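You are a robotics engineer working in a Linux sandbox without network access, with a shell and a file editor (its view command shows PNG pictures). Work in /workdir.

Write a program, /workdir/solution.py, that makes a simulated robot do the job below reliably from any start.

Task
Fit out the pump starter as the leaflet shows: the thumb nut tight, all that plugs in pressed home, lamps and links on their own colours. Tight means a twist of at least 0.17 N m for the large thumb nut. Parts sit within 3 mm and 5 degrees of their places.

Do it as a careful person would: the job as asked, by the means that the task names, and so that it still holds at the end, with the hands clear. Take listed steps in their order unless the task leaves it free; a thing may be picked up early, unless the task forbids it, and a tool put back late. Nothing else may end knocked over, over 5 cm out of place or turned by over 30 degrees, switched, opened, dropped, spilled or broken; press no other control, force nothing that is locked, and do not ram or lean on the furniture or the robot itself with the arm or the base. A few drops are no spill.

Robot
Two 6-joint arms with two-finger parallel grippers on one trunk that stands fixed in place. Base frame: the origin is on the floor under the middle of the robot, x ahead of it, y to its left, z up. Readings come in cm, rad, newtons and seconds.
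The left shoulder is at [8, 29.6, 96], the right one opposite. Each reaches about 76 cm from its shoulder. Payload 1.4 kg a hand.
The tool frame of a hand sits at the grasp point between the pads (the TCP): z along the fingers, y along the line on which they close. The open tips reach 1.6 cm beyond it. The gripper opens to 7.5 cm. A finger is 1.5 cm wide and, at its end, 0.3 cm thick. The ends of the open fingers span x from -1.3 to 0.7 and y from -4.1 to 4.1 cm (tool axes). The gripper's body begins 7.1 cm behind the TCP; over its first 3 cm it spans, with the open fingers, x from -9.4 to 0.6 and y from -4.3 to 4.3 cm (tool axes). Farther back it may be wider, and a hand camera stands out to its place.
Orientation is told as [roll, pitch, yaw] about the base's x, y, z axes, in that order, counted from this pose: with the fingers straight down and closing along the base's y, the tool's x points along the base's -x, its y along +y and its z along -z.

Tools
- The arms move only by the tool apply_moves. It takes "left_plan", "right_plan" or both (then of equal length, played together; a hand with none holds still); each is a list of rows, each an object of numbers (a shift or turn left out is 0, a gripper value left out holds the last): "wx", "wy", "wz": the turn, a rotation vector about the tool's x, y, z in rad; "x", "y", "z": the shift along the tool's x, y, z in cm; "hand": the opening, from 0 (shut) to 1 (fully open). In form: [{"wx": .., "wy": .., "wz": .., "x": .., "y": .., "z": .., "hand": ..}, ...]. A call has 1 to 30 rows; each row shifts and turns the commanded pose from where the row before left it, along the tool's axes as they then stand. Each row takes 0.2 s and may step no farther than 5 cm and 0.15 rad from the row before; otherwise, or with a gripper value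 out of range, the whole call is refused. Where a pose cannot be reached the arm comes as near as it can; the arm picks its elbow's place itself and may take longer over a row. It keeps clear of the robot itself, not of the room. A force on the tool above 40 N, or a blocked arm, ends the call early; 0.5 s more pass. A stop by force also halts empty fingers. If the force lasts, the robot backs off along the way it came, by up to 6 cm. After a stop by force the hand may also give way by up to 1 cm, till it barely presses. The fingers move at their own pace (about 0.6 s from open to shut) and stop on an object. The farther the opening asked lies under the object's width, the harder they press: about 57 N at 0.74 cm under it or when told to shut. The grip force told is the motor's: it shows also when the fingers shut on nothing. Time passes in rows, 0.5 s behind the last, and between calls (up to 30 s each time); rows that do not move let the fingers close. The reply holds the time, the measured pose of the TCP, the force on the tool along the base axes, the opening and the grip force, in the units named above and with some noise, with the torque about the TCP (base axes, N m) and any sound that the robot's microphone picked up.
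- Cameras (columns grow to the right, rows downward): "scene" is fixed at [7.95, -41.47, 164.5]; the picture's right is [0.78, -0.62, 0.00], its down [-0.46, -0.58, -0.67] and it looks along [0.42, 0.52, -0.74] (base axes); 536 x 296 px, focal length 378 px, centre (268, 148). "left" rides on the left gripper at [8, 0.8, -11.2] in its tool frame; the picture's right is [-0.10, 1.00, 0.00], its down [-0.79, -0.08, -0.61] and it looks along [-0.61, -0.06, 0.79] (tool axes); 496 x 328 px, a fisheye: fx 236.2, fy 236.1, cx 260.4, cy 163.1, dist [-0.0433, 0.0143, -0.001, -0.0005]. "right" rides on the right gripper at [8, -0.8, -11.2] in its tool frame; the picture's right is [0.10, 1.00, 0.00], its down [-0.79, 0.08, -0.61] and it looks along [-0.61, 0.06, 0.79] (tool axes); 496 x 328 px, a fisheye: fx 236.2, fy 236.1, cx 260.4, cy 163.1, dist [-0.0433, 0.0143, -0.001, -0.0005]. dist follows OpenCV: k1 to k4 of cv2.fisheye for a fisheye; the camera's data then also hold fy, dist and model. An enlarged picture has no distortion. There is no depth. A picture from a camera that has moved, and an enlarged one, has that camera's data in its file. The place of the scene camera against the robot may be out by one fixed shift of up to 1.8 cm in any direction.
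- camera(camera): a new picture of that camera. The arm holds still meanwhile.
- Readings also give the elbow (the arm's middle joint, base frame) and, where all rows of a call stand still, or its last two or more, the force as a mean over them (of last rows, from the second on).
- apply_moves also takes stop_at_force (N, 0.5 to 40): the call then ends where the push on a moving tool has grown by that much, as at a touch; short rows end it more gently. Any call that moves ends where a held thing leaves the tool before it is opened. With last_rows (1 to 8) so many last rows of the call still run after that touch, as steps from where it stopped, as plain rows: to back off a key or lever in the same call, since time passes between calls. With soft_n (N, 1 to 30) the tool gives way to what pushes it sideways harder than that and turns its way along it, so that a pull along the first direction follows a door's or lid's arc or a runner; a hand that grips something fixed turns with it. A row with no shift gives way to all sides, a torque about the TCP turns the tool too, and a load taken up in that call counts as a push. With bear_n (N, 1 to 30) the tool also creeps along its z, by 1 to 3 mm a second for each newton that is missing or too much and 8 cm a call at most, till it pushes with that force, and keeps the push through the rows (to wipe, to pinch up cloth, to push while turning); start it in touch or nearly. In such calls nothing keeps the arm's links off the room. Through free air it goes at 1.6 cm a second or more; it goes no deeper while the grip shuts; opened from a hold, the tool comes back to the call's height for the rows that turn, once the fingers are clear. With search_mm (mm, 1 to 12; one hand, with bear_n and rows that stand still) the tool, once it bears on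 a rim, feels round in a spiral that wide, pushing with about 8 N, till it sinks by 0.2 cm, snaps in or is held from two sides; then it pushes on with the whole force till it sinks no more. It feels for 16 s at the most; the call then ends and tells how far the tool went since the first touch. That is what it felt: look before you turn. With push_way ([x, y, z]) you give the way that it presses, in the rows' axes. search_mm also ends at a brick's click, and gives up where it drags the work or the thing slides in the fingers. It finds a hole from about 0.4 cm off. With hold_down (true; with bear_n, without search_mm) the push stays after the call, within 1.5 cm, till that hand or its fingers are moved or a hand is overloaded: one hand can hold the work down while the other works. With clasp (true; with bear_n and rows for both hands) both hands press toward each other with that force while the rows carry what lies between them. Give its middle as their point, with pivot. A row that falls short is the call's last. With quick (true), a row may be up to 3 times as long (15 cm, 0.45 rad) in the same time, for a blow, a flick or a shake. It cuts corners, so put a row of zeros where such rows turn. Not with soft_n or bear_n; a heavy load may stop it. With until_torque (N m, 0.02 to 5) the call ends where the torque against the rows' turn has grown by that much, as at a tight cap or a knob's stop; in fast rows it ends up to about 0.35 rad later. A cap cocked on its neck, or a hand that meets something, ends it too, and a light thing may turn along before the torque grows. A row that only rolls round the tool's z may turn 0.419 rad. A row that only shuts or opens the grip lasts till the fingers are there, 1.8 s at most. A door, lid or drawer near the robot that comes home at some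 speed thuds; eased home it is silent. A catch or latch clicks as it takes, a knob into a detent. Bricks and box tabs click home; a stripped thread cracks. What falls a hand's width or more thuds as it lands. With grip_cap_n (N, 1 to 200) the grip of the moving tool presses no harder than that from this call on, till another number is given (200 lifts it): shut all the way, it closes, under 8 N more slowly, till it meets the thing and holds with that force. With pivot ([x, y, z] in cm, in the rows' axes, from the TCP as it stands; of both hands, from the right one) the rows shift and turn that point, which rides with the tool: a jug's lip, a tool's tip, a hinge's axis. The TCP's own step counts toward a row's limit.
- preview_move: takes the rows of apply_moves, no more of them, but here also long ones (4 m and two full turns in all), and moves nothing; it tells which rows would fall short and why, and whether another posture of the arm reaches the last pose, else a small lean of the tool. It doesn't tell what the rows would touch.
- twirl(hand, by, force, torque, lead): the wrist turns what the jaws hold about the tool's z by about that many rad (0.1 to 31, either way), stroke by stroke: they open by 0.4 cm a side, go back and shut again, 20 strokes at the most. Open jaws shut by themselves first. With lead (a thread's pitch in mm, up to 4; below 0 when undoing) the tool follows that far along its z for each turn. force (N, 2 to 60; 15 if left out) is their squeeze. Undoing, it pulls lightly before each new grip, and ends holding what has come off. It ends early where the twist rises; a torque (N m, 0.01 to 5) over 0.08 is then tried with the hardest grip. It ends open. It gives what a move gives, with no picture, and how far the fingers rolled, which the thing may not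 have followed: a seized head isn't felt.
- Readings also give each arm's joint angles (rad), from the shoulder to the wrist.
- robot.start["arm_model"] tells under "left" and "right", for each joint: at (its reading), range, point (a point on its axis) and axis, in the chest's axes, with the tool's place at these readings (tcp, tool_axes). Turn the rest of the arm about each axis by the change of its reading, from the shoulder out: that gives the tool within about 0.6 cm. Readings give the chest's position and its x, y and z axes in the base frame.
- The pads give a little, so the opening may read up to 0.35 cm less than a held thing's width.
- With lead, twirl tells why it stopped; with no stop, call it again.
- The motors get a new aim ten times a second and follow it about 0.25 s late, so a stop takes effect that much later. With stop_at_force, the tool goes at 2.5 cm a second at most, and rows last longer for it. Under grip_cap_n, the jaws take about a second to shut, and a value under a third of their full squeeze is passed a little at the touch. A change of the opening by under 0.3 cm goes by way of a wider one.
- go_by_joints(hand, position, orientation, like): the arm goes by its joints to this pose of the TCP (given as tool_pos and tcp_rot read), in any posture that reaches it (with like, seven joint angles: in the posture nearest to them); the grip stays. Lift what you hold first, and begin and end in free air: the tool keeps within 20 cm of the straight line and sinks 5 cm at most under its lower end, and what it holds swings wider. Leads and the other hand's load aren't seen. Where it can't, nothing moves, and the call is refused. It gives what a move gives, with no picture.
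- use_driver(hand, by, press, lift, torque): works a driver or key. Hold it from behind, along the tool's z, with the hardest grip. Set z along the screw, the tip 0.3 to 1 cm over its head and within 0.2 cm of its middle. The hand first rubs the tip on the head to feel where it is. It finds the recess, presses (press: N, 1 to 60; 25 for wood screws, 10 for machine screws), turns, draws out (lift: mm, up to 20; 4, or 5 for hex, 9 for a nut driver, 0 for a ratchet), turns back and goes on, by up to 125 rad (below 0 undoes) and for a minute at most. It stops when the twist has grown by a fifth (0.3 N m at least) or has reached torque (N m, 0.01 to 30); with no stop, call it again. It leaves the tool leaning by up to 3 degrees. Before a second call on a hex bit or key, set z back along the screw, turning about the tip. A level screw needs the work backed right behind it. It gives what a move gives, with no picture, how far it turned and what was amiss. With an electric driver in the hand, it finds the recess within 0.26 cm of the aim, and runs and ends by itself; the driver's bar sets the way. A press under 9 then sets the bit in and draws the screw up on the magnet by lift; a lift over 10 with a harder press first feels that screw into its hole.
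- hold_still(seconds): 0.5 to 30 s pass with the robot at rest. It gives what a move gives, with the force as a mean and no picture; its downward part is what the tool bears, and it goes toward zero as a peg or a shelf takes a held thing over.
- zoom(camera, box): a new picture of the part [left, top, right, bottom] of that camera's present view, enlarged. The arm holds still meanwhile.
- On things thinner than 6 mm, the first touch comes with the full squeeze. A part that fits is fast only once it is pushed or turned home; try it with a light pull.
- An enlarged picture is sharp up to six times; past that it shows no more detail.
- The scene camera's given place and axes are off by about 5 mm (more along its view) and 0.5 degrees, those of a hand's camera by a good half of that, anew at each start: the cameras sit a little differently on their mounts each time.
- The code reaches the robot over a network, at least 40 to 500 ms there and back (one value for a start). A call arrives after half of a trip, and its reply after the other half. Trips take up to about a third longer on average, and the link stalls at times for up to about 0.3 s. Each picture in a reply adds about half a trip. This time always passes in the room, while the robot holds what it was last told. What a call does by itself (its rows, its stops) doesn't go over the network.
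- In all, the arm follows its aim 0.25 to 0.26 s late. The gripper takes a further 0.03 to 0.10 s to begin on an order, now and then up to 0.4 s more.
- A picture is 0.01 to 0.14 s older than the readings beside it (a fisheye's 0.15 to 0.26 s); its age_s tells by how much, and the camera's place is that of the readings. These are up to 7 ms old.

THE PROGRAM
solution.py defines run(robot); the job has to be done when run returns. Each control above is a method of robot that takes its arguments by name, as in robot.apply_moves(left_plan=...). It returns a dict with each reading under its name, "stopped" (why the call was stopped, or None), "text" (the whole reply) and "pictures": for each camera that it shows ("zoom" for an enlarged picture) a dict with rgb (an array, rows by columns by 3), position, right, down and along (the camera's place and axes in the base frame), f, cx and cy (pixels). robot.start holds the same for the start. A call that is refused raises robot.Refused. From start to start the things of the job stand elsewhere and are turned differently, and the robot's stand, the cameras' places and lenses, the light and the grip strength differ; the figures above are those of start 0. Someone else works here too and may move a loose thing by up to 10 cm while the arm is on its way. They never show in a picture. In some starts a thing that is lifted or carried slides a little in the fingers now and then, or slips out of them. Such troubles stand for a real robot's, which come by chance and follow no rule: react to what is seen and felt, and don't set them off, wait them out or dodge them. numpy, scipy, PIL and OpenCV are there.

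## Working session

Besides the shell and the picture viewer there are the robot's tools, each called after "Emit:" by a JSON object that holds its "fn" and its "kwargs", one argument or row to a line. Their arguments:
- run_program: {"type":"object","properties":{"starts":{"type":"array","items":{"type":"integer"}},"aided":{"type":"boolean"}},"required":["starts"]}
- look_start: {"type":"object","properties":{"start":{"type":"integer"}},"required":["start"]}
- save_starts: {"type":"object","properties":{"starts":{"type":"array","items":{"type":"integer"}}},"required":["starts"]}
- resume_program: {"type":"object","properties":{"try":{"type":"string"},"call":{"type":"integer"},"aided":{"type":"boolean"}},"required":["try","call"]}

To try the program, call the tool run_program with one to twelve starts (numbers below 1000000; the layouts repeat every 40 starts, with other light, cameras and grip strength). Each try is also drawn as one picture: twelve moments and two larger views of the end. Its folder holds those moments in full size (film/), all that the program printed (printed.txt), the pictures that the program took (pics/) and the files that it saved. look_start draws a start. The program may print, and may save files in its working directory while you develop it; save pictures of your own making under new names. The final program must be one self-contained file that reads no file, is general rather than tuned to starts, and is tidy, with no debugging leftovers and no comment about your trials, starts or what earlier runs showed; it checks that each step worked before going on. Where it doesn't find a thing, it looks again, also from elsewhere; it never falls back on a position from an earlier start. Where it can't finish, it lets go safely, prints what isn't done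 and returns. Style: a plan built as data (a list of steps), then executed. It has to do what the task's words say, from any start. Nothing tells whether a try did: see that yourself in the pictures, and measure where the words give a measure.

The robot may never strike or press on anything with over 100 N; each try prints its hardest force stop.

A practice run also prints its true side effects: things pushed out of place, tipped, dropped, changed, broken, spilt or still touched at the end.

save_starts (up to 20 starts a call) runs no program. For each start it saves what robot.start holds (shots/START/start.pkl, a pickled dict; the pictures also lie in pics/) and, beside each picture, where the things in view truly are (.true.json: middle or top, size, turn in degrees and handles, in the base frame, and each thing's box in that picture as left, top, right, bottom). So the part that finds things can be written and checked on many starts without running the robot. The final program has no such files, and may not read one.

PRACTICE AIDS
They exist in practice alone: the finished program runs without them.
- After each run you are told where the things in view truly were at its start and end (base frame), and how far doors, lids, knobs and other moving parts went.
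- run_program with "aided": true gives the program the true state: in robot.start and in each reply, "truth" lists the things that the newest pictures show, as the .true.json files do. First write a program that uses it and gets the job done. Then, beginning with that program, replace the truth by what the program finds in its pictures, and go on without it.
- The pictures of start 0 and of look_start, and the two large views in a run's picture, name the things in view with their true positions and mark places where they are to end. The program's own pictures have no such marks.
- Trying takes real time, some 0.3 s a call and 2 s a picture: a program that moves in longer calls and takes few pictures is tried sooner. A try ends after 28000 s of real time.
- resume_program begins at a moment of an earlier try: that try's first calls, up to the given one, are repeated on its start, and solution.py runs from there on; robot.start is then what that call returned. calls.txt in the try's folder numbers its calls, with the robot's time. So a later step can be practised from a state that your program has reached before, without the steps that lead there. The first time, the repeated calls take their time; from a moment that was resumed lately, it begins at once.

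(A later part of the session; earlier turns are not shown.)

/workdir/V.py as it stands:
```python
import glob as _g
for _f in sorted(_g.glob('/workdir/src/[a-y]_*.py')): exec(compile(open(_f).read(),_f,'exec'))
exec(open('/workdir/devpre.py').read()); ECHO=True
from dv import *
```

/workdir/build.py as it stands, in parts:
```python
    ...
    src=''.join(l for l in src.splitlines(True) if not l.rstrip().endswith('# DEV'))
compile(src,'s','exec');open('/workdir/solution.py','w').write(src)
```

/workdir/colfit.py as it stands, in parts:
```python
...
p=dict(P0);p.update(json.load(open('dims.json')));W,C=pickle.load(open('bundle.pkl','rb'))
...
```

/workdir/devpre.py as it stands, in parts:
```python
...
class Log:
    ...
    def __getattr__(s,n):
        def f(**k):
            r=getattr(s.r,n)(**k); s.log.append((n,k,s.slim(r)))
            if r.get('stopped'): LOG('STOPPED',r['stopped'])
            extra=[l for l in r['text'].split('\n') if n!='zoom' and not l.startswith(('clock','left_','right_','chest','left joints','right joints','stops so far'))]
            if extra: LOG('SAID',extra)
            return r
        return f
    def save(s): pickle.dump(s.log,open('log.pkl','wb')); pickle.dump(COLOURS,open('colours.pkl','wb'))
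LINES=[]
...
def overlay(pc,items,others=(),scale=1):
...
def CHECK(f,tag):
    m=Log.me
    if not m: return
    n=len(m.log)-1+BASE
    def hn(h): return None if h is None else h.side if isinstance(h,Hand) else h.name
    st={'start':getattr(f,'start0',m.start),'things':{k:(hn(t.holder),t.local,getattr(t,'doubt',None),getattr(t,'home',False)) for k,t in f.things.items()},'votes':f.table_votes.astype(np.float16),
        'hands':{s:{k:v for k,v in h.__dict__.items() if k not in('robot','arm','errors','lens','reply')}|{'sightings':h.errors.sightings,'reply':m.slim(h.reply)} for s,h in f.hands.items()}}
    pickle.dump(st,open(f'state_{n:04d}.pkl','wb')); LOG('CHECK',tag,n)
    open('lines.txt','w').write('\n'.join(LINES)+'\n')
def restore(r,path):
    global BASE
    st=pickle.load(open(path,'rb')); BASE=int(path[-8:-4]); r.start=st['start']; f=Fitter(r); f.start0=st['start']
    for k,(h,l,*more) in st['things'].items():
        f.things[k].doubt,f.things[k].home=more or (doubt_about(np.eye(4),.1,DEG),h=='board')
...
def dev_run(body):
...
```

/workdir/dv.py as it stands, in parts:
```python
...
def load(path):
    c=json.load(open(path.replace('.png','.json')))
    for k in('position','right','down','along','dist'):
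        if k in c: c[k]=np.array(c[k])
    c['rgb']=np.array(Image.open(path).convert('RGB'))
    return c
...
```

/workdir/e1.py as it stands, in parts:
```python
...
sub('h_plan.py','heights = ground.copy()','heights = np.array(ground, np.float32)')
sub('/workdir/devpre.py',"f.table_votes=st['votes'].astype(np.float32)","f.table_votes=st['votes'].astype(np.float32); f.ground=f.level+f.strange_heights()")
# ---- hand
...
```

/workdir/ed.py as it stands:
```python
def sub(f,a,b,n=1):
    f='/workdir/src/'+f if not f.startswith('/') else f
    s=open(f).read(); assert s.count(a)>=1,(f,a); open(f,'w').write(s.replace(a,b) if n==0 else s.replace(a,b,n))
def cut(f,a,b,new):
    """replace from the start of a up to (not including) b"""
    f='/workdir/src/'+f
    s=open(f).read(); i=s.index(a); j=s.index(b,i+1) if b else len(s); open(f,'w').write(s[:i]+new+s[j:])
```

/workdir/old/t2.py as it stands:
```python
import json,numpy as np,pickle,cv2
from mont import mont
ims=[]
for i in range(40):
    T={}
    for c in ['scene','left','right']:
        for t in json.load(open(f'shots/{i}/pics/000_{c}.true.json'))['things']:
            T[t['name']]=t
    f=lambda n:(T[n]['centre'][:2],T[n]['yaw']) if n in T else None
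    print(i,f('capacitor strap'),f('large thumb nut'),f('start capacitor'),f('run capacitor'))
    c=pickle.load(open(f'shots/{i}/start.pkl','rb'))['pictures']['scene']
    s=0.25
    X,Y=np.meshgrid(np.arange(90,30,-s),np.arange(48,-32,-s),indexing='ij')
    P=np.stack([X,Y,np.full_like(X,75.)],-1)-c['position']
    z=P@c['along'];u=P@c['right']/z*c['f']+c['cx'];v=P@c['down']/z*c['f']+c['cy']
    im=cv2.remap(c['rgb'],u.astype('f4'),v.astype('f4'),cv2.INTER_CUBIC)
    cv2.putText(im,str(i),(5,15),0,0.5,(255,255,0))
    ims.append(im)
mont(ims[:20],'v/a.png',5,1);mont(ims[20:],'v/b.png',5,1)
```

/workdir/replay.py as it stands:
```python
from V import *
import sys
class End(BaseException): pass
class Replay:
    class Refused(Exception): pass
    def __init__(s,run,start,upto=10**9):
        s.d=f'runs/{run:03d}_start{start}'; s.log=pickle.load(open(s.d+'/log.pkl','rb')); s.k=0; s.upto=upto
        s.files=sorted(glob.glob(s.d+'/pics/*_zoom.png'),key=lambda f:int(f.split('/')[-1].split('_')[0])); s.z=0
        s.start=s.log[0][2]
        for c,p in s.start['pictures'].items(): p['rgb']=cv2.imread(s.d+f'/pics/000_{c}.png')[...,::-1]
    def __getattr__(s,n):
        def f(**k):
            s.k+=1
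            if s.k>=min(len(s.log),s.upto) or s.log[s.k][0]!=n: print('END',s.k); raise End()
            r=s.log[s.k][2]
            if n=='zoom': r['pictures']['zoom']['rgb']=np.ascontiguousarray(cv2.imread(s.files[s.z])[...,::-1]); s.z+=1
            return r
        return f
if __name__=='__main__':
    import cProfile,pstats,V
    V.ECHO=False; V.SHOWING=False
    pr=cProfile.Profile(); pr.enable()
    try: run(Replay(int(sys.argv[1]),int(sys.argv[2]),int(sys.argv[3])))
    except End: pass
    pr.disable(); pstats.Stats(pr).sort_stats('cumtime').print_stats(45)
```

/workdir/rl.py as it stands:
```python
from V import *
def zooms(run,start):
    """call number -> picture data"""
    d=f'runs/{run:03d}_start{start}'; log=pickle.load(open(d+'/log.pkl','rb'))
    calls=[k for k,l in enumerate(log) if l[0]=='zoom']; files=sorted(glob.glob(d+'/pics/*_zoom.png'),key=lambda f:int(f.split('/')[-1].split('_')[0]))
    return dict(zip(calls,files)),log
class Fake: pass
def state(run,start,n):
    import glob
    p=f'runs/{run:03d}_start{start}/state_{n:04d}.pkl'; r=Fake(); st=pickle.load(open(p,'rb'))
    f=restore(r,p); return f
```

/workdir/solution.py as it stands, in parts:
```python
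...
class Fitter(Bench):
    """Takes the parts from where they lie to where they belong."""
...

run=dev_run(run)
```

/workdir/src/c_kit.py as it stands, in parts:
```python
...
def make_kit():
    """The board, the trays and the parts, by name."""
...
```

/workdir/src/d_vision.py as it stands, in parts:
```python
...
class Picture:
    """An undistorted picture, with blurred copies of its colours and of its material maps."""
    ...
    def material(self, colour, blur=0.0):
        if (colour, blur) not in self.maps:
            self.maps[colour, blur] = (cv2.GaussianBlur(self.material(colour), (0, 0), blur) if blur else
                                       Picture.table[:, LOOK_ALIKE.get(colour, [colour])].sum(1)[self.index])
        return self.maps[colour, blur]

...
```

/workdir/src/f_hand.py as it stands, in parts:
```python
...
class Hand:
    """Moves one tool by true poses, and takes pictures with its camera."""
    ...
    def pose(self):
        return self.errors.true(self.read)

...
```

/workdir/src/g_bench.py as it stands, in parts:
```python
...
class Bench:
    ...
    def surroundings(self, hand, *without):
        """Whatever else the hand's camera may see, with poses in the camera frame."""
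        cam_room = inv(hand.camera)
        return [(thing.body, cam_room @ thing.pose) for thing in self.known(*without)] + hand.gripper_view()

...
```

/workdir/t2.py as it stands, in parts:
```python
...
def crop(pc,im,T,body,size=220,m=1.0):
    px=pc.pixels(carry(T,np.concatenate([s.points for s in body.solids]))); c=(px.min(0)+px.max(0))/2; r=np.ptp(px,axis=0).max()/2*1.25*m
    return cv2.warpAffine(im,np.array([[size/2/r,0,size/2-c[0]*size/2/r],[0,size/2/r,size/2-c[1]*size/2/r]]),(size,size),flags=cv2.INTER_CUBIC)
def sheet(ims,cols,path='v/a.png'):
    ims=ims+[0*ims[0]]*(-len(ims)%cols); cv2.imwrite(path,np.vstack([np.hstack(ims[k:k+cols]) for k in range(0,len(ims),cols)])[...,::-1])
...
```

View /workdir/v/a.png

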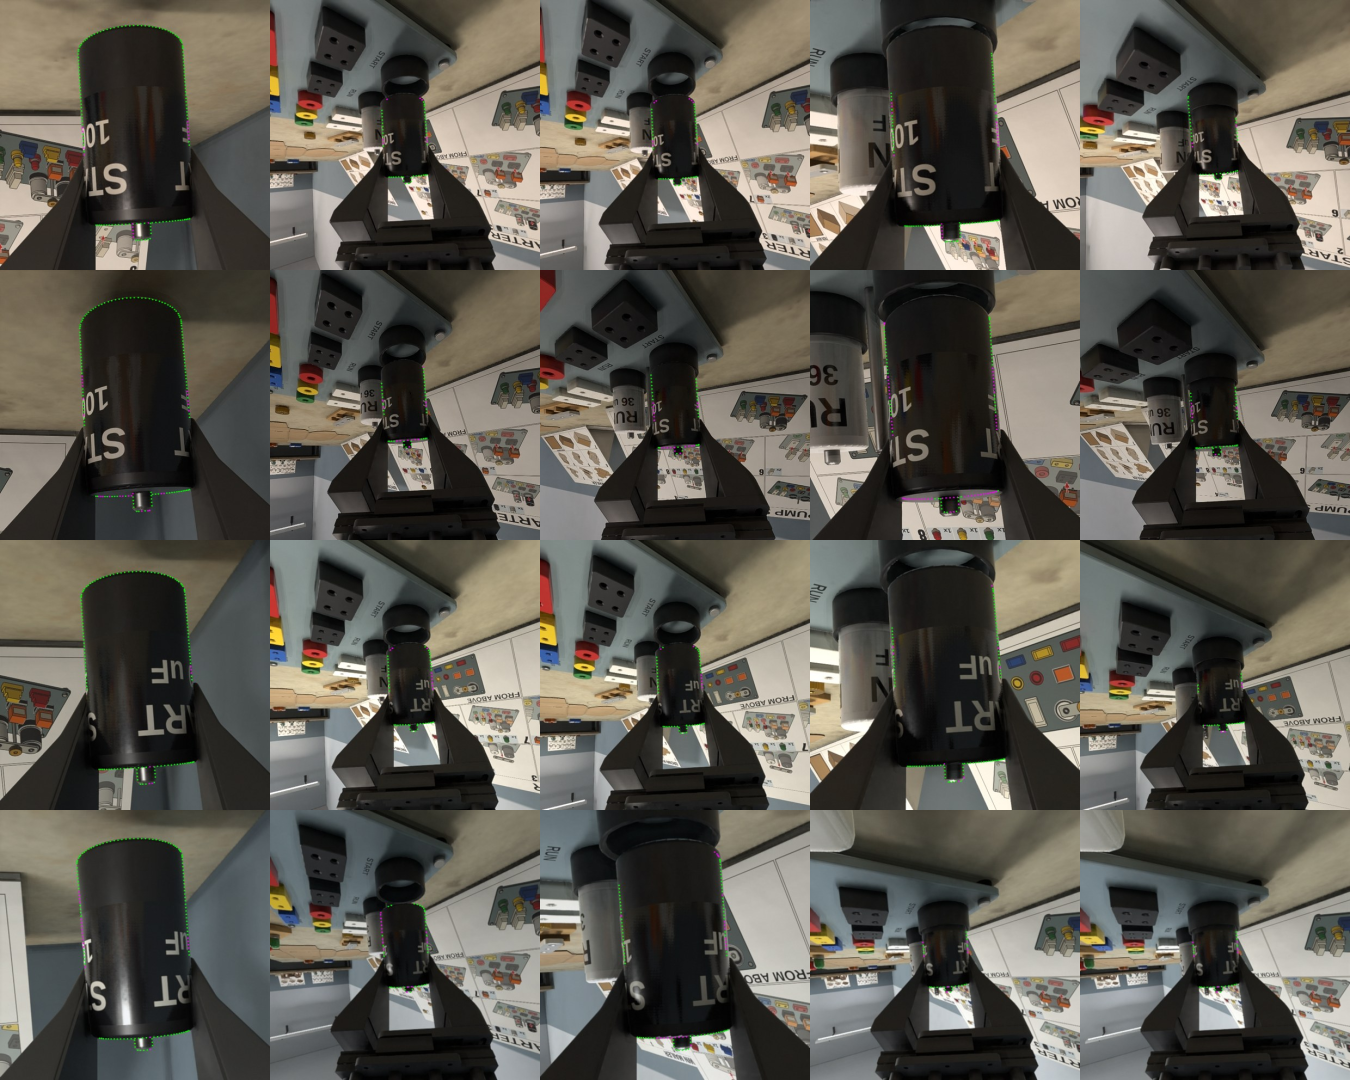

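```bash
cd /workdir; cat >> devpre.py <<'EOF'
SNAPS={}
def snap(f):
    def hn(h): return None if h is None else h.side if isinstance(h,Hand) else h.name
    return {'things':{k:(hn(t.holder),t.local,getattr(t,'doubt',None),getattr(t,'home',False)) for k,t in f.things.items()},
            'hands':{s:dict(pose=h.pose,mount=h.mount,width=h.width,gain=h.gain,side=s) for s,h in f.hands.items()}}
_init=Fitter.__init__
def _hook(s,r): Fitter.me=s; _init(s,r)
Fitter.__init__=_hook
EOF
python - <<'EOF'
from ed import *
sub('/workdir/devpre.py',"            r=getattr(s.r,n)(**k);","            if s.log[-1][0]=='zoom': SNAPS[len(s.log)-1]=snap(Fitter.me)\n            r=getattr(s.r,n)(**k);")
sub('/workdir/devpre.py',"pickle.dump(COLOURS,open('colours.pkl','wb'))","pickle.dump(COLOURS,open('colours.pkl','wb')); pickle.dump(SNAPS,open('snaps.pkl','wb'))")
sub('/workdir/devpre.py',"    open('lines.txt','w').write('\\n'.join(LINES)+'\\n')\ndef restore","    open('lines.txt','w').write('\\n'.join(LINES)+'\\n')\n    if tag in('done','trouble'): m.save()\ndef restore")
EOF
cat > resnap.py <<'EOF'
import sys,pickle
from replay import Replay,End
run,start=int(sys.argv[1]),int(sys.argv[2]); d=f'runs/{run:03d}_start{start}'
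G={'__name__':'old'}; src=open(d+'/solution.py').read().replace('run=dev_run(run)',''); exec(src,G)
dp=open('devpre.py').read(); exec(dp[dp.index('SNAPS={}'):],G)
class R(Replay):
    def __getattr__(s,n):
        g=Replay.__getattr__(s,n)
        def f(**k):
            if s.log[s.k][0]=='zoom': G['SNAPS'][s.k]=G['snap'](G['Fitter'].me)
            return g(**k)
        return f
r=R(run,start)
try: G['run'](r)
except End: pass
print(start,r.k,len(r.log)); pickle.dump(G['SNAPS'],open(d+'/snaps.pkl','wb'))
EOF
export OMP_NUM_THREADS=1; (for s in 41 40 42 48; do python resnap.py 20 $s | tail -1; done &  for s in 43 45 46; do python resnap.py 20 $s | tail -1; done; wait)
```

```text
43 1174 1175
41 1604 1605
45 1141 1142
46 1212 1213
40 193 194
Still running in the background as job /tmp/bash_jobs.1000/149ff707c2a8 (pid 6183).
```

```bash
cd /workdir; ./L 20 43 | sed -n '/confirm strap/,/first stroke/p' | grep -v "path\|CHECK\|press" | cut -c1-170 | head -30; echo; ./L 20 41 | sed -n '/confirm first fuse/,/confirm second fuse/p' | grep -v "path\|CHECK\|press" | cut -c1-130 | head -44
```

```text
[221] confirm strap .85 132 [-.008 .065 .093 .005 -.006 -.005]
[221] taking thumb nut 3.764 right 51 [58.094 -15.355 76.468 -2.019 -1.848 -.541]
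[226] track right lamp block .97 166 [-.044 .007 .087 -.004 -.003 -.]
[226] track right strap rest .79 48 [-.137 -.116 .079 -.007 -.011 -.001]
[226] track right thumb nut .27 6 [-.095 -.05 -.028 . -. .003]
[226] track right thumb nut .29 6 [-.094 -.049 -.059 . -. .001]
[226] search right thumb nut []
[230] track left board .87 215 [.035 -.061 -.141 -.002 -.001 -.002]
[230] track left fuse block .69 92 [-.089 -.048 .019 -.004 .002 -.002]
[230] track left strap rest 1.0 23 [.053 .227 .032 -.006 -.007 -.009]
[230] search left thumb nut [(1.23, 1.0, 14, [58.0, -14.6, 74.3])]
[230] taking thumb nut 3.722 right 51 [57.992 -15.232 76.468 -2.021 -1.847 -.541]
[235] track right lamp block .97 157 [-.031 .116 -.043 -.005 -.005 .]
[235] track right strap rest .89 54 [-.098 -.118 .058 -.012 -.016 .011]
[235] track right thumb nut .23 6 [-.025 -.068 -.038 -. -.001 .002]
[235] track right thumb nut .23 6 [-.021 -.067 -.121 -. -.001 .002]
[235] search right thumb nut []
[239] track left board .86 214 [.096 .02 -.109 -.001 -.002 -.003]
[239] track left fuse block .71 96 [.017 .038 .04 -.003 .002 -.001]
[239] track left strap rest 1.0 23 [.06 .155 .045 -.005 -.006 -.007]
[239] search left thumb nut [(1.17, 1.0, 14, [58.0, -14.7, 74.3]), (.51, 1.0, 14, [56.9, -13.4, 74.3])]
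[239] taking thumb nut 3.7 right 51 [57.952 -15.187 76.468 -2.021 -1.846 -.542]
[244] track right lamp block .96 158 [-.018 .005 -.015 -.003 -.003 .001]
[244] track right strap rest .8 49 [-.09 -.151 .048 -.01 -.013 .005]
[244] track right thumb nut 1.0 26 [.001 -.099 -.089 . -.001 .002]
[244] taking thumb nut 3.698 right 51 [57.955 -15.277 76.468 -2.019 -1.849 -.541]
[250] track right thumb nut .35 24 [-.077 -.003 .064 -.001 -.002 -.]
[250] track right thumb nut .35 24 [-.071 .036 .197 .002 . -.001]
[250] TROUBLE thumb nut it is not where it was
[252] taking thumb nut 3.698 right 51 [57.955 -15.277 76.468 -2.019 -1.849 -.541]

[997] confirm first fuse carrier .91 43 [.007 .004 .055 -.007 .017 .009]
[997] taking second fuse carrier 3.49 left 47 [51.875 33.929 77.674 .028 2.967 -.002]
[1001] track left fuse block .79 135 [-.052 .303 .037 .002 .004 .001]
[1001] locate second fuse carrier .96 26 [.039 -.008 .005 -. . .001]
[1001] taking second fuse carrier 3.49 left 47 [51.861 34.183 77.674 .025 2.967 -.002]
[1007] track left fuse block .91 185 [-.008 .011 .028 .002 .005 .002]
[1007] locate second fuse carrier .87 71 [-.029 .022 .008 .008 .002 .007]
[1010] settled [.046 -.004 -.092 -.001 -.004 -.]
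[1011] closed 2.06 1.61 50.9 [.007 -.029 -.022 -.004 .002 -.002]
[1011] TROUBLE second fuse carrier the fingers did not close on it
[1013] taking second fuse carrier 3.491 left 47 [51.82 34.204 77.674 .011 2.967 -.001]
[1017] track left fuse block .77 135 [.019 -.132 .038 . .003 -.003]
[1017] locate second fuse carrier .93 25 [.037 .031 .004 .001 -. -.003]
[1017] taking second fuse carrier 3.493 left 47 [51.881 34.097 77.674 .019 2.967 -.002]
[1023] track left fuse block .87 172 [-.017 -.078 .036 -. .006 .]
[1023] locate second fuse carrier .87 60 [-.033 .006 .011 -. .002 -.004]
[1035] settled [-.238 -.027 -.137 -.001 .013 .]
[1036] closed 2.07 1.61 50.8 [.022 .018 .002 .002 -.002 .]
[1036] TROUBLE second fuse carrier the fingers did not close on it
[1038] taking second fuse carrier 3.493 left 47 [51.832 34.024 77.674 .025 2.967 -.002]
[1042] track left fuse block .74 125 [-.005 .093 .032 .001 .002 -.001]
[1042] locate second fuse carrier .93 25 [.044 -.107 .008 .001 . .008]
[1042] taking second fuse carrier 3.494 left 47 [51.873 33.997 77.674 .014 2.967 -.001]
[1048] track left fuse block .92 175 [.011 .059 .011 .001 .002 .003]
[1048] locate second fuse carrier .86 59 [-.027 -.009 .009 . .001 -.005]
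[1058] settled [.045 .017 -.003 -.001 .002 .002]
[1059] closed 1.52 1.61 50.9 [.113 .04 .025 .004 -.005 -.001]
[1062] lifted [.078 .042 2.81 .003 -.006 -.004]
[1065] grip second fuse carrier [.9] 95 [.077 .004 .006 .001 .006 -.001]
[1065] placing 28 3.425 47
[1068] track left board .94 149 [-.122 .036 .003 -.002 -.002 .001]
[1068] grip second fuse carrier [.87] 34 [.002 .002 .001 -. .001 -.]
[1073] track left board .95 124 [-.093 -.113 .049 -.003 -.002 -.002]
[1074] grip second fuse carrier [.77] 82 [.006 .003 -.013 -. .003 -.001]
[1078] lined up [.109 -.078 .343 .001 -.004 -.]
[1086] lowered [-.062 -.027 .083 .008 .01 -.]
[1094] taking second fuse carrier 1.885 right 1 [43.568 13.243 76.861 -.849 2.048 .442]
[1099] track right board .92 159 [.028 .213 .017 .005 .001 .004]
[1099] track right fuse block .74 59 [.13 -.09 .141 .018 .006 -.006]
[1099] track right second fuse carrier .77 24 [.037 .045 .096 .005 .002 -.001]
[1099] taking second fuse carrier 1.885 right 1 [43.606 13.286 76.861 -.848 2.048 .442]
[1104] track right second fuse carrier .66 54 [.014 -.001 .02 -.007 -.003 -.004]
[1105] settled [-.082 .038 . .002 -.001 .005]
[1106] closed 1.52 1.61 51.1 [-.008 .021 .02 -. -. -.]
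```

```bash
cd /workdir; python - <<'EOF'
import re,collections,numpy as np
np.set_printoptions(suppress=True,precision=2,linewidth=200)
C=collections.defaultdict(list)
for s in (41,43,45,46,48):
    L=open(f'runs/020_start{s}/lines.txt').read().split('\n'); last=None; tries=0; snap=None
    for l in L:
        m=re.match(r'\[(\d+) \d+s\] (.*)',l)
        if not m: continue
        t=m[2]
        if t.startswith('lined up'): tries+=1; snap=None
        if t.startswith('press'): last=t.split()[1]
        if 'snap' in t: snap='S'
        if t.startswith('at '): at=np.array(re.findall(r'-?\d+\.\d*',t),float)
        if t.startswith('closed') and 0: tries=0
        c=re.match(r'confirm (.*?) ([\d.]+) (\d+) \[(.*)\]',t)
        if c:
            e=np.array(c[4].split(),float); C[c[1]].append(f'{s}: t{tries} F{last}{snap or ""} at{at[2]:.2f} q{c[2]} xy{np.hypot(*e[:2]):.2f} z{e[2]:.2f}'); tries=0
for k,v in C.items(): print(k[:9],' | '.join(x.replace('0.','.') for x in v))
EOF
./L 20 46 'stroke|gauge' | cut -c1-80 | tail -12; for s in 41 43 45 48; do ./L 20 $s 'stroke|gauge' | tail -3; done
```

```text
run capac 41: t2 F5 at.03 q.78 xy.05 z.05 | 43: t1 F7.5 at.10 q.8 xy.01 z.03 | 45: t1 F7.5 at.25 q.79 xy.02 z.04 | 46: t1 F7.5 at.08 q.81 xy.03 z.04 | 48: t1 F5 at.01 q.84 xy.01 z.07
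start cap 41: t12 F10 at.34 q.51 xy.05 z.39 | 43: t1 F5 at.01 q.54 xy.03 z-.52 | 45: t1 F10 at.54 q.52 xy.06 z.70 | 46: t2 F5 at.08 q.56 xy.01 z.04 | 48: t1 F7.5 at.15 q.35 xy.01 z-.51
strap 41: t2 F5 at.07 q.79 xy.02 z.06 | 43: t2 F3 at.10 q.85 xy.07 z.09 | 45: t4 F10 at.78 q.85 xy.31 z-.16 | 46: t2 F3 at.14 q.82 xy.02 z.02 | 48: t2 F1.5 at.47 q.84 xy.09 z.11
first fus 41: t3 F20S at.14 q.91 xy.01 z.06 | 43: t4 F25S at-.03 q.91 xy.03 z-.11 | 45: t3 F16S at-.04 q.94 xy.01 z.03 | 46: t3 F25S at.06 q.95 xy.01 z-.04 | 48: t3 F20S at-.05 q.79 xy.03 z.02
second fu 41: t2 F20S at.01 q.87 xy.04 z.04 | 43: t1 F20S at-.00 q.77 xy.02 z-.04 | 45: t1 F20S at.01 q.8 xy.05 z.08 | 46: t1 F20S at.02 q.96 xy.01 z.05 | 48: t2 F20S at-.02 q.92 xy.03 z-.01
first rel 41: t1 F20S at-.05 q.82 xy.04 z-.05 | 43: t1 F20S at-.03 q.76 xy.04 z-.03 | 45: t1 F16S at-.05 q.91 xy.03 z-.00 | 46: t1 F16S at-.07 q.8 xy.05 z-.03 | 48: t1 F16S at-.07 q.81 xy.03 z-.00
second re 41: t1 F20S at-.06 q.9 xy.01 z.01 | 43: t1 F16S at-.09 q.83 xy.02 z.04 | 45: t1 F20S at-.07 q.97 xy.03 z.04 | 46: t1 F16S at-.09 q.94 xy.05 z.08 | 48: t2 F20S at-.11 q.97 xy.05 z.08
green lam 41: t1 F12S at.00 q.94 xy.01 z-.02 | 43: t2 F12S at-.01 q.99 xy.03 z.08 | 45: t1 F12S at-.02 q.94 xy.01 z.02 | 46: t1 F12S at-.05 q.97 xy.04 z.06 | 48: t1 F16S at.01 q.94 xy.03 z.06
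yellow la 41: t1 F12S at-.03 q.97 xy.04 z-.05 | 43: t1 F12S at-.07 q.98 xy.07 z-.04 | 45: t1 F12S at-.07 q.97 xy.04 z-.03 | 46: t1 F12S at-.02 q.97 xy.06 z.02 | 48: t1 F16S at-.04 q.98 xy.03 z-.05
red lamp 41: t1 F12S at.02 q.93 xy.07 z.02 | 43: t1 F12S at-.06 q.95 xy.07 z.04 | 45: t1 F12S at.00 q.95 xy.06 z.01 | 46: t1 F12S at.01 q.94 xy.04 z.03 | 48: t1 F12S at-.07 q.95 xy.02 z.01
blue link 41: t2 F16S at-.25 q1.0 xy.03 z.02 | 43: t1 F16S at-.30 q.97 xy.03 z.05 | 45: t1 F16S at.04 q.94 xy.03 z-.01 | 46: t1 F16S at-.35 q1.0 xy.03 z-.04 | 48: t1 F12S at-.46 q.97 xy.04 z-.05
yellow li 41: t1 F16S at-.07 q.97 xy.07 z.04 | 43: t1 F16S at-.00 q.97 xy.04 z.02 | 45: t1 F12S at-.02 q1.0 xy.04 z.04 | 46: t2 F16S at-.13 q.89 xy.05 z.09 | 48: t2 F12S at-.06 q.94 xy.03 z.14
red link 41: t1 F16S at-.06 q.97 xy.06 z-.02 | 43: t1 F16S at-.07 q.81 xy.07 z-.01 | 45: t1 F16S at.02 q.89 xy.03 z.05 | 46: t2 F20S at-.12 q.92 xy.04 z.04 | 48: t2 F20S at-.10 q.97 xy.05 z.11
[526] stroke 15 2.26 58.5 [.07, .09, .04]
[534] stroke 16 2.26 59.0 [.09, .08, .06]
[541] stroke 17 2.27 58.5 [.07, .12, .03]
[546] gauge .733 33 .104
[551] stroke 18 2.26 59.6 [.07, .12, .05]
[558] stroke 19 2.28 59.2 [.11, .08, .05]
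[565] stroke 20 2.27 59.3 [.08, .04, .04]
[570] gauge .6 27 .032
[574] stroke 21 2.28 58.9 [.06, .09, .06]
[581] stroke 22 2.27 58.7 [.1, .07, .01]
[588] stroke 23 2.28 58.9 [.13, .36, .45]
[594] gauge .981 51 .022
[919] stroke 22 2.31 51.1 [.1, .09, .05]
[927] stroke 23 2.27 51.1 [.17, .58, .37]
[932] gauge .714 30 .011
[594] stroke 22 2.27 51.9 [.08, .06, .07]
[601] stroke 23 2.27 52.2 [.16, .36, .41]
[606] gauge 1.0 49 .016
[596] stroke 22 2.28 59.2 [.11, .11, .1]
[603] stroke 23 2.25 59.3 [.52, .79, .45]
[608] gauge .94 47 .143
[558] stroke 25 2.28 51.1 [.45, .31, .31]
[565] stroke 26 2.28 50.9 [.4, .39, .39]
[570] gauge 1.0 49 -.003
```

```bash
cd /workdir; cat >> t2.py <<'EOF'

class HS:
    def __init__(s,d): s.__dict__.update(d); s.camera=s.pose@s.mount
    gripper_view=Hand.gripper_view
_cache={}
def scene(run,s,n):
    """(fitter-like, hand, picture) as they stood after picture n was used"""
    if (run,s) not in _cache: _cache[run,s]=(pickle.load(open(f'runs/{run:03d}_start{s}/snaps.pkl','rb')),*zooms(run,s))
    S,z,log=_cache[run,s]; k=n
    while k not in S: k+=1
    st=S[k]; f=Fitter.__new__(Fitter); f.things=make_kit(); f.board=f.things['board']; f.hands={k:HS(d) for k,d in st['hands'].items()}
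    for k,(h,l,db,home) in st['things'].items():
        t=f.things[k]; t.holder=None if h is None else f.hands.get(h) or f.things[h]; t.local=l; t.doubt=db; t.home=home
    h=f.hands[log[n][1]['camera']]; d=dict(log[n][2]['pictures']['zoom']); d['rgb']=np.ascontiguousarray(cv2.imread(z[n])[...,::-1])
    return f,h,Picture(d,h.gain)
EOF
cat > t3.py <<'EOF'
from t2 import *
ims=[];ms=[]
for s,n in ((43,244),(43,250),(45,341),(45,356),(45,360),(46,570),(41,932)):
    f,h,pc=scene(20,s,n); p=f.things['thumb nut']; T=inv(h.camera)@p.pose
    ims.append(crop(pc,overlay(pc,[(p.body,T)],f.surroundings(h,p)),T,p.body,190))
    ms.append(crop(pc,(np.dstack([pc.material(BRASS),pc.material(BLACK),pc.material(TABLE)])*255).astype(np.uint8),T,p.body,190))
sheet(ims+ms,7)
EOF
OMP_NUM_THREADS=1 python t3.py; cat colfit.py
```

```text
from bundle import *
p=dict(P0);p.update(json.load(open('dims.json')));W,C=pickle.load(open('bundle.pkl','rb'))
bodies={k:b(p) for k,b in BUILD.items()}
X=[];Y=[];G={}
for d in sorted(glob.glob('runs/006*')):
  for v in run_views(d):
    if v['file'] not in C: continue
    c=load(v['file']);pc=Picture(c);T=inv(C[v['file']]);s=v['start']
    u=np.stack(np.meshgrid(np.arange(2,496,4),np.arange(2,496,4)),-1).reshape(-1,2)
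    rays=unit(np.c_[(u-pc.centre)/pc.f,np.ones(len(u))])
    sc=[(b,T@W['board' if k=='board' else (s,k)]) for k,b in bodies.items()]+[(m_fingers(p,7.5),inv(mount(v['hand'])))]
    dep,lab=first_hits(sc,np.zeros(3),rays)
    fing=first_hits(sc[-1:],np.zeros(3),rays,.5)[0]<1e3
    wr=rays@C[v['file']][:3,:3].T;o=C[v['file']][:3,3];P=o+wr*((74-o[2])/wr[:,2])[:,None]
    lab[(lab==-1)&(wr[:,2]<0)&(P[:,0]>37)&(P[:,0]<71)&(P[:,1]>-22)&(P[:,1]<42)]=TABLE
    lab[fing]=-1
    L=lab.reshape(124,124).astype(np.float32);k=np.ones((3,3));ok=((cv2.erode(L,k)==L)&(cv2.dilate(L,k)==L)).ravel()&(lab>=0)
    col=pc.smooth[u[:,1],u[:,0]]
    if v['tag'][0]=='survey':
        G[s,v['hand']]=np.median(col[lab==TABLE],0);print(s,v['hand'],G[s,v['hand']].round(),np.median(col[ok&(lab==PLATE)],0).round() )
    X.append(np.minimum(col[ok]*np.array([160,148,120])/G[s,v['hand']],255));Y.append(lab[ok])
X=np.concatenate(X);Y=np.concatenate(Y);F=colour_features(X).astype(float);rng=np.random.default_rng(0)
names='RED YELLOW GREEN BLUE ORANGE BLACK WHITE PLATE WOOD BRASS STEEL TABLE'.split();out='SHADES = {\n'
for m,nm in enumerate(names):
    f=F[Y==m];f=f[rng.permutation(len(f))[:8000]]
    if m==ORANGE: f=f[f[:,0]>.35]
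    if m==BLACK: f=f[f[:,2]<4.5]
    if m in(WHITE,PLATE): f=f[f[:,2]>3.9]
    K=2;o=np.argsort(f[:,2]);r=np.zeros((len(f),K));r[o,np.arange(len(f))*K//len(f)]=1;u=np.ones_like(r)
    for it in range(30):
        comps=[];ll=[];U=[]
        for k in range(K):
            w=r[:,k]*u[:,k];mu=w@f/w.sum();S=((f-mu).T*w)@(f-mu)/r[:,k].sum()+np.diag([.025,.03,.12])**2
            Wm=np.linalg.cholesky(inv(S)[::-1,::-1])[::-1,::-1]
            dd=(((f-mu)@Wm)**2).sum(1);ll.append(r[:,k].mean()*np.prod(np.diag(Wm))*(1+dd/8)**-5.5);U.append(11/(8+dd));comps.append((r[:,k].mean(),mu,Wm))
        r=np.array(ll).T;r/=r.sum(1,keepdims=True);u=np.array(U).T
    rows=['(%.1f, %s, %s)'%(max(w,.1),', '.join('%.2f'%x for x in mu),', '.join('%.1f'%x for x in Wm[np.triu_indices(3)])) for w,mu,Wm in comps]
    out+='    %s: [%s],\n'%(nm,(',\n'+' '*(len(nm)+7)).join(rows))
out+='}\n'
src='''# ---------------------------------------------------------------- materials

MATERIALS = RED, YELLOW, GREEN, BLUE, ORANGE, BLACK, WHITE, PLATE, WOOD, BRASS, STEEL, TABLE = range(12)
SHINY = -2
LOOK_ALIKE = {WHITE: [WHITE, STEEL], STEEL: [WHITE, STEEL]}
TABLE_RGB = np.array([160.0, 148.0, 120.0])
# Each material's shades once the table is balanced to TABLE_RGB: a share, the mean of colour_features
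# and the upper triangle of a whitening matrix.
'''+out.replace('-0.0,','0.0,').replace('-0.0)','0.0)')+'\n\n'
open('src/a_mat.py','w').write(src);exec(src)
t=colour_table();lv=(X/4).astype(int);P=t[lv[:,0]*4096+lv[:,1]*64+lv[:,2]]
for m,nm in enumerate(names): print(nm.ljust(7),(Y==m).sum(),P[Y==m].mean(0).round(2))
```

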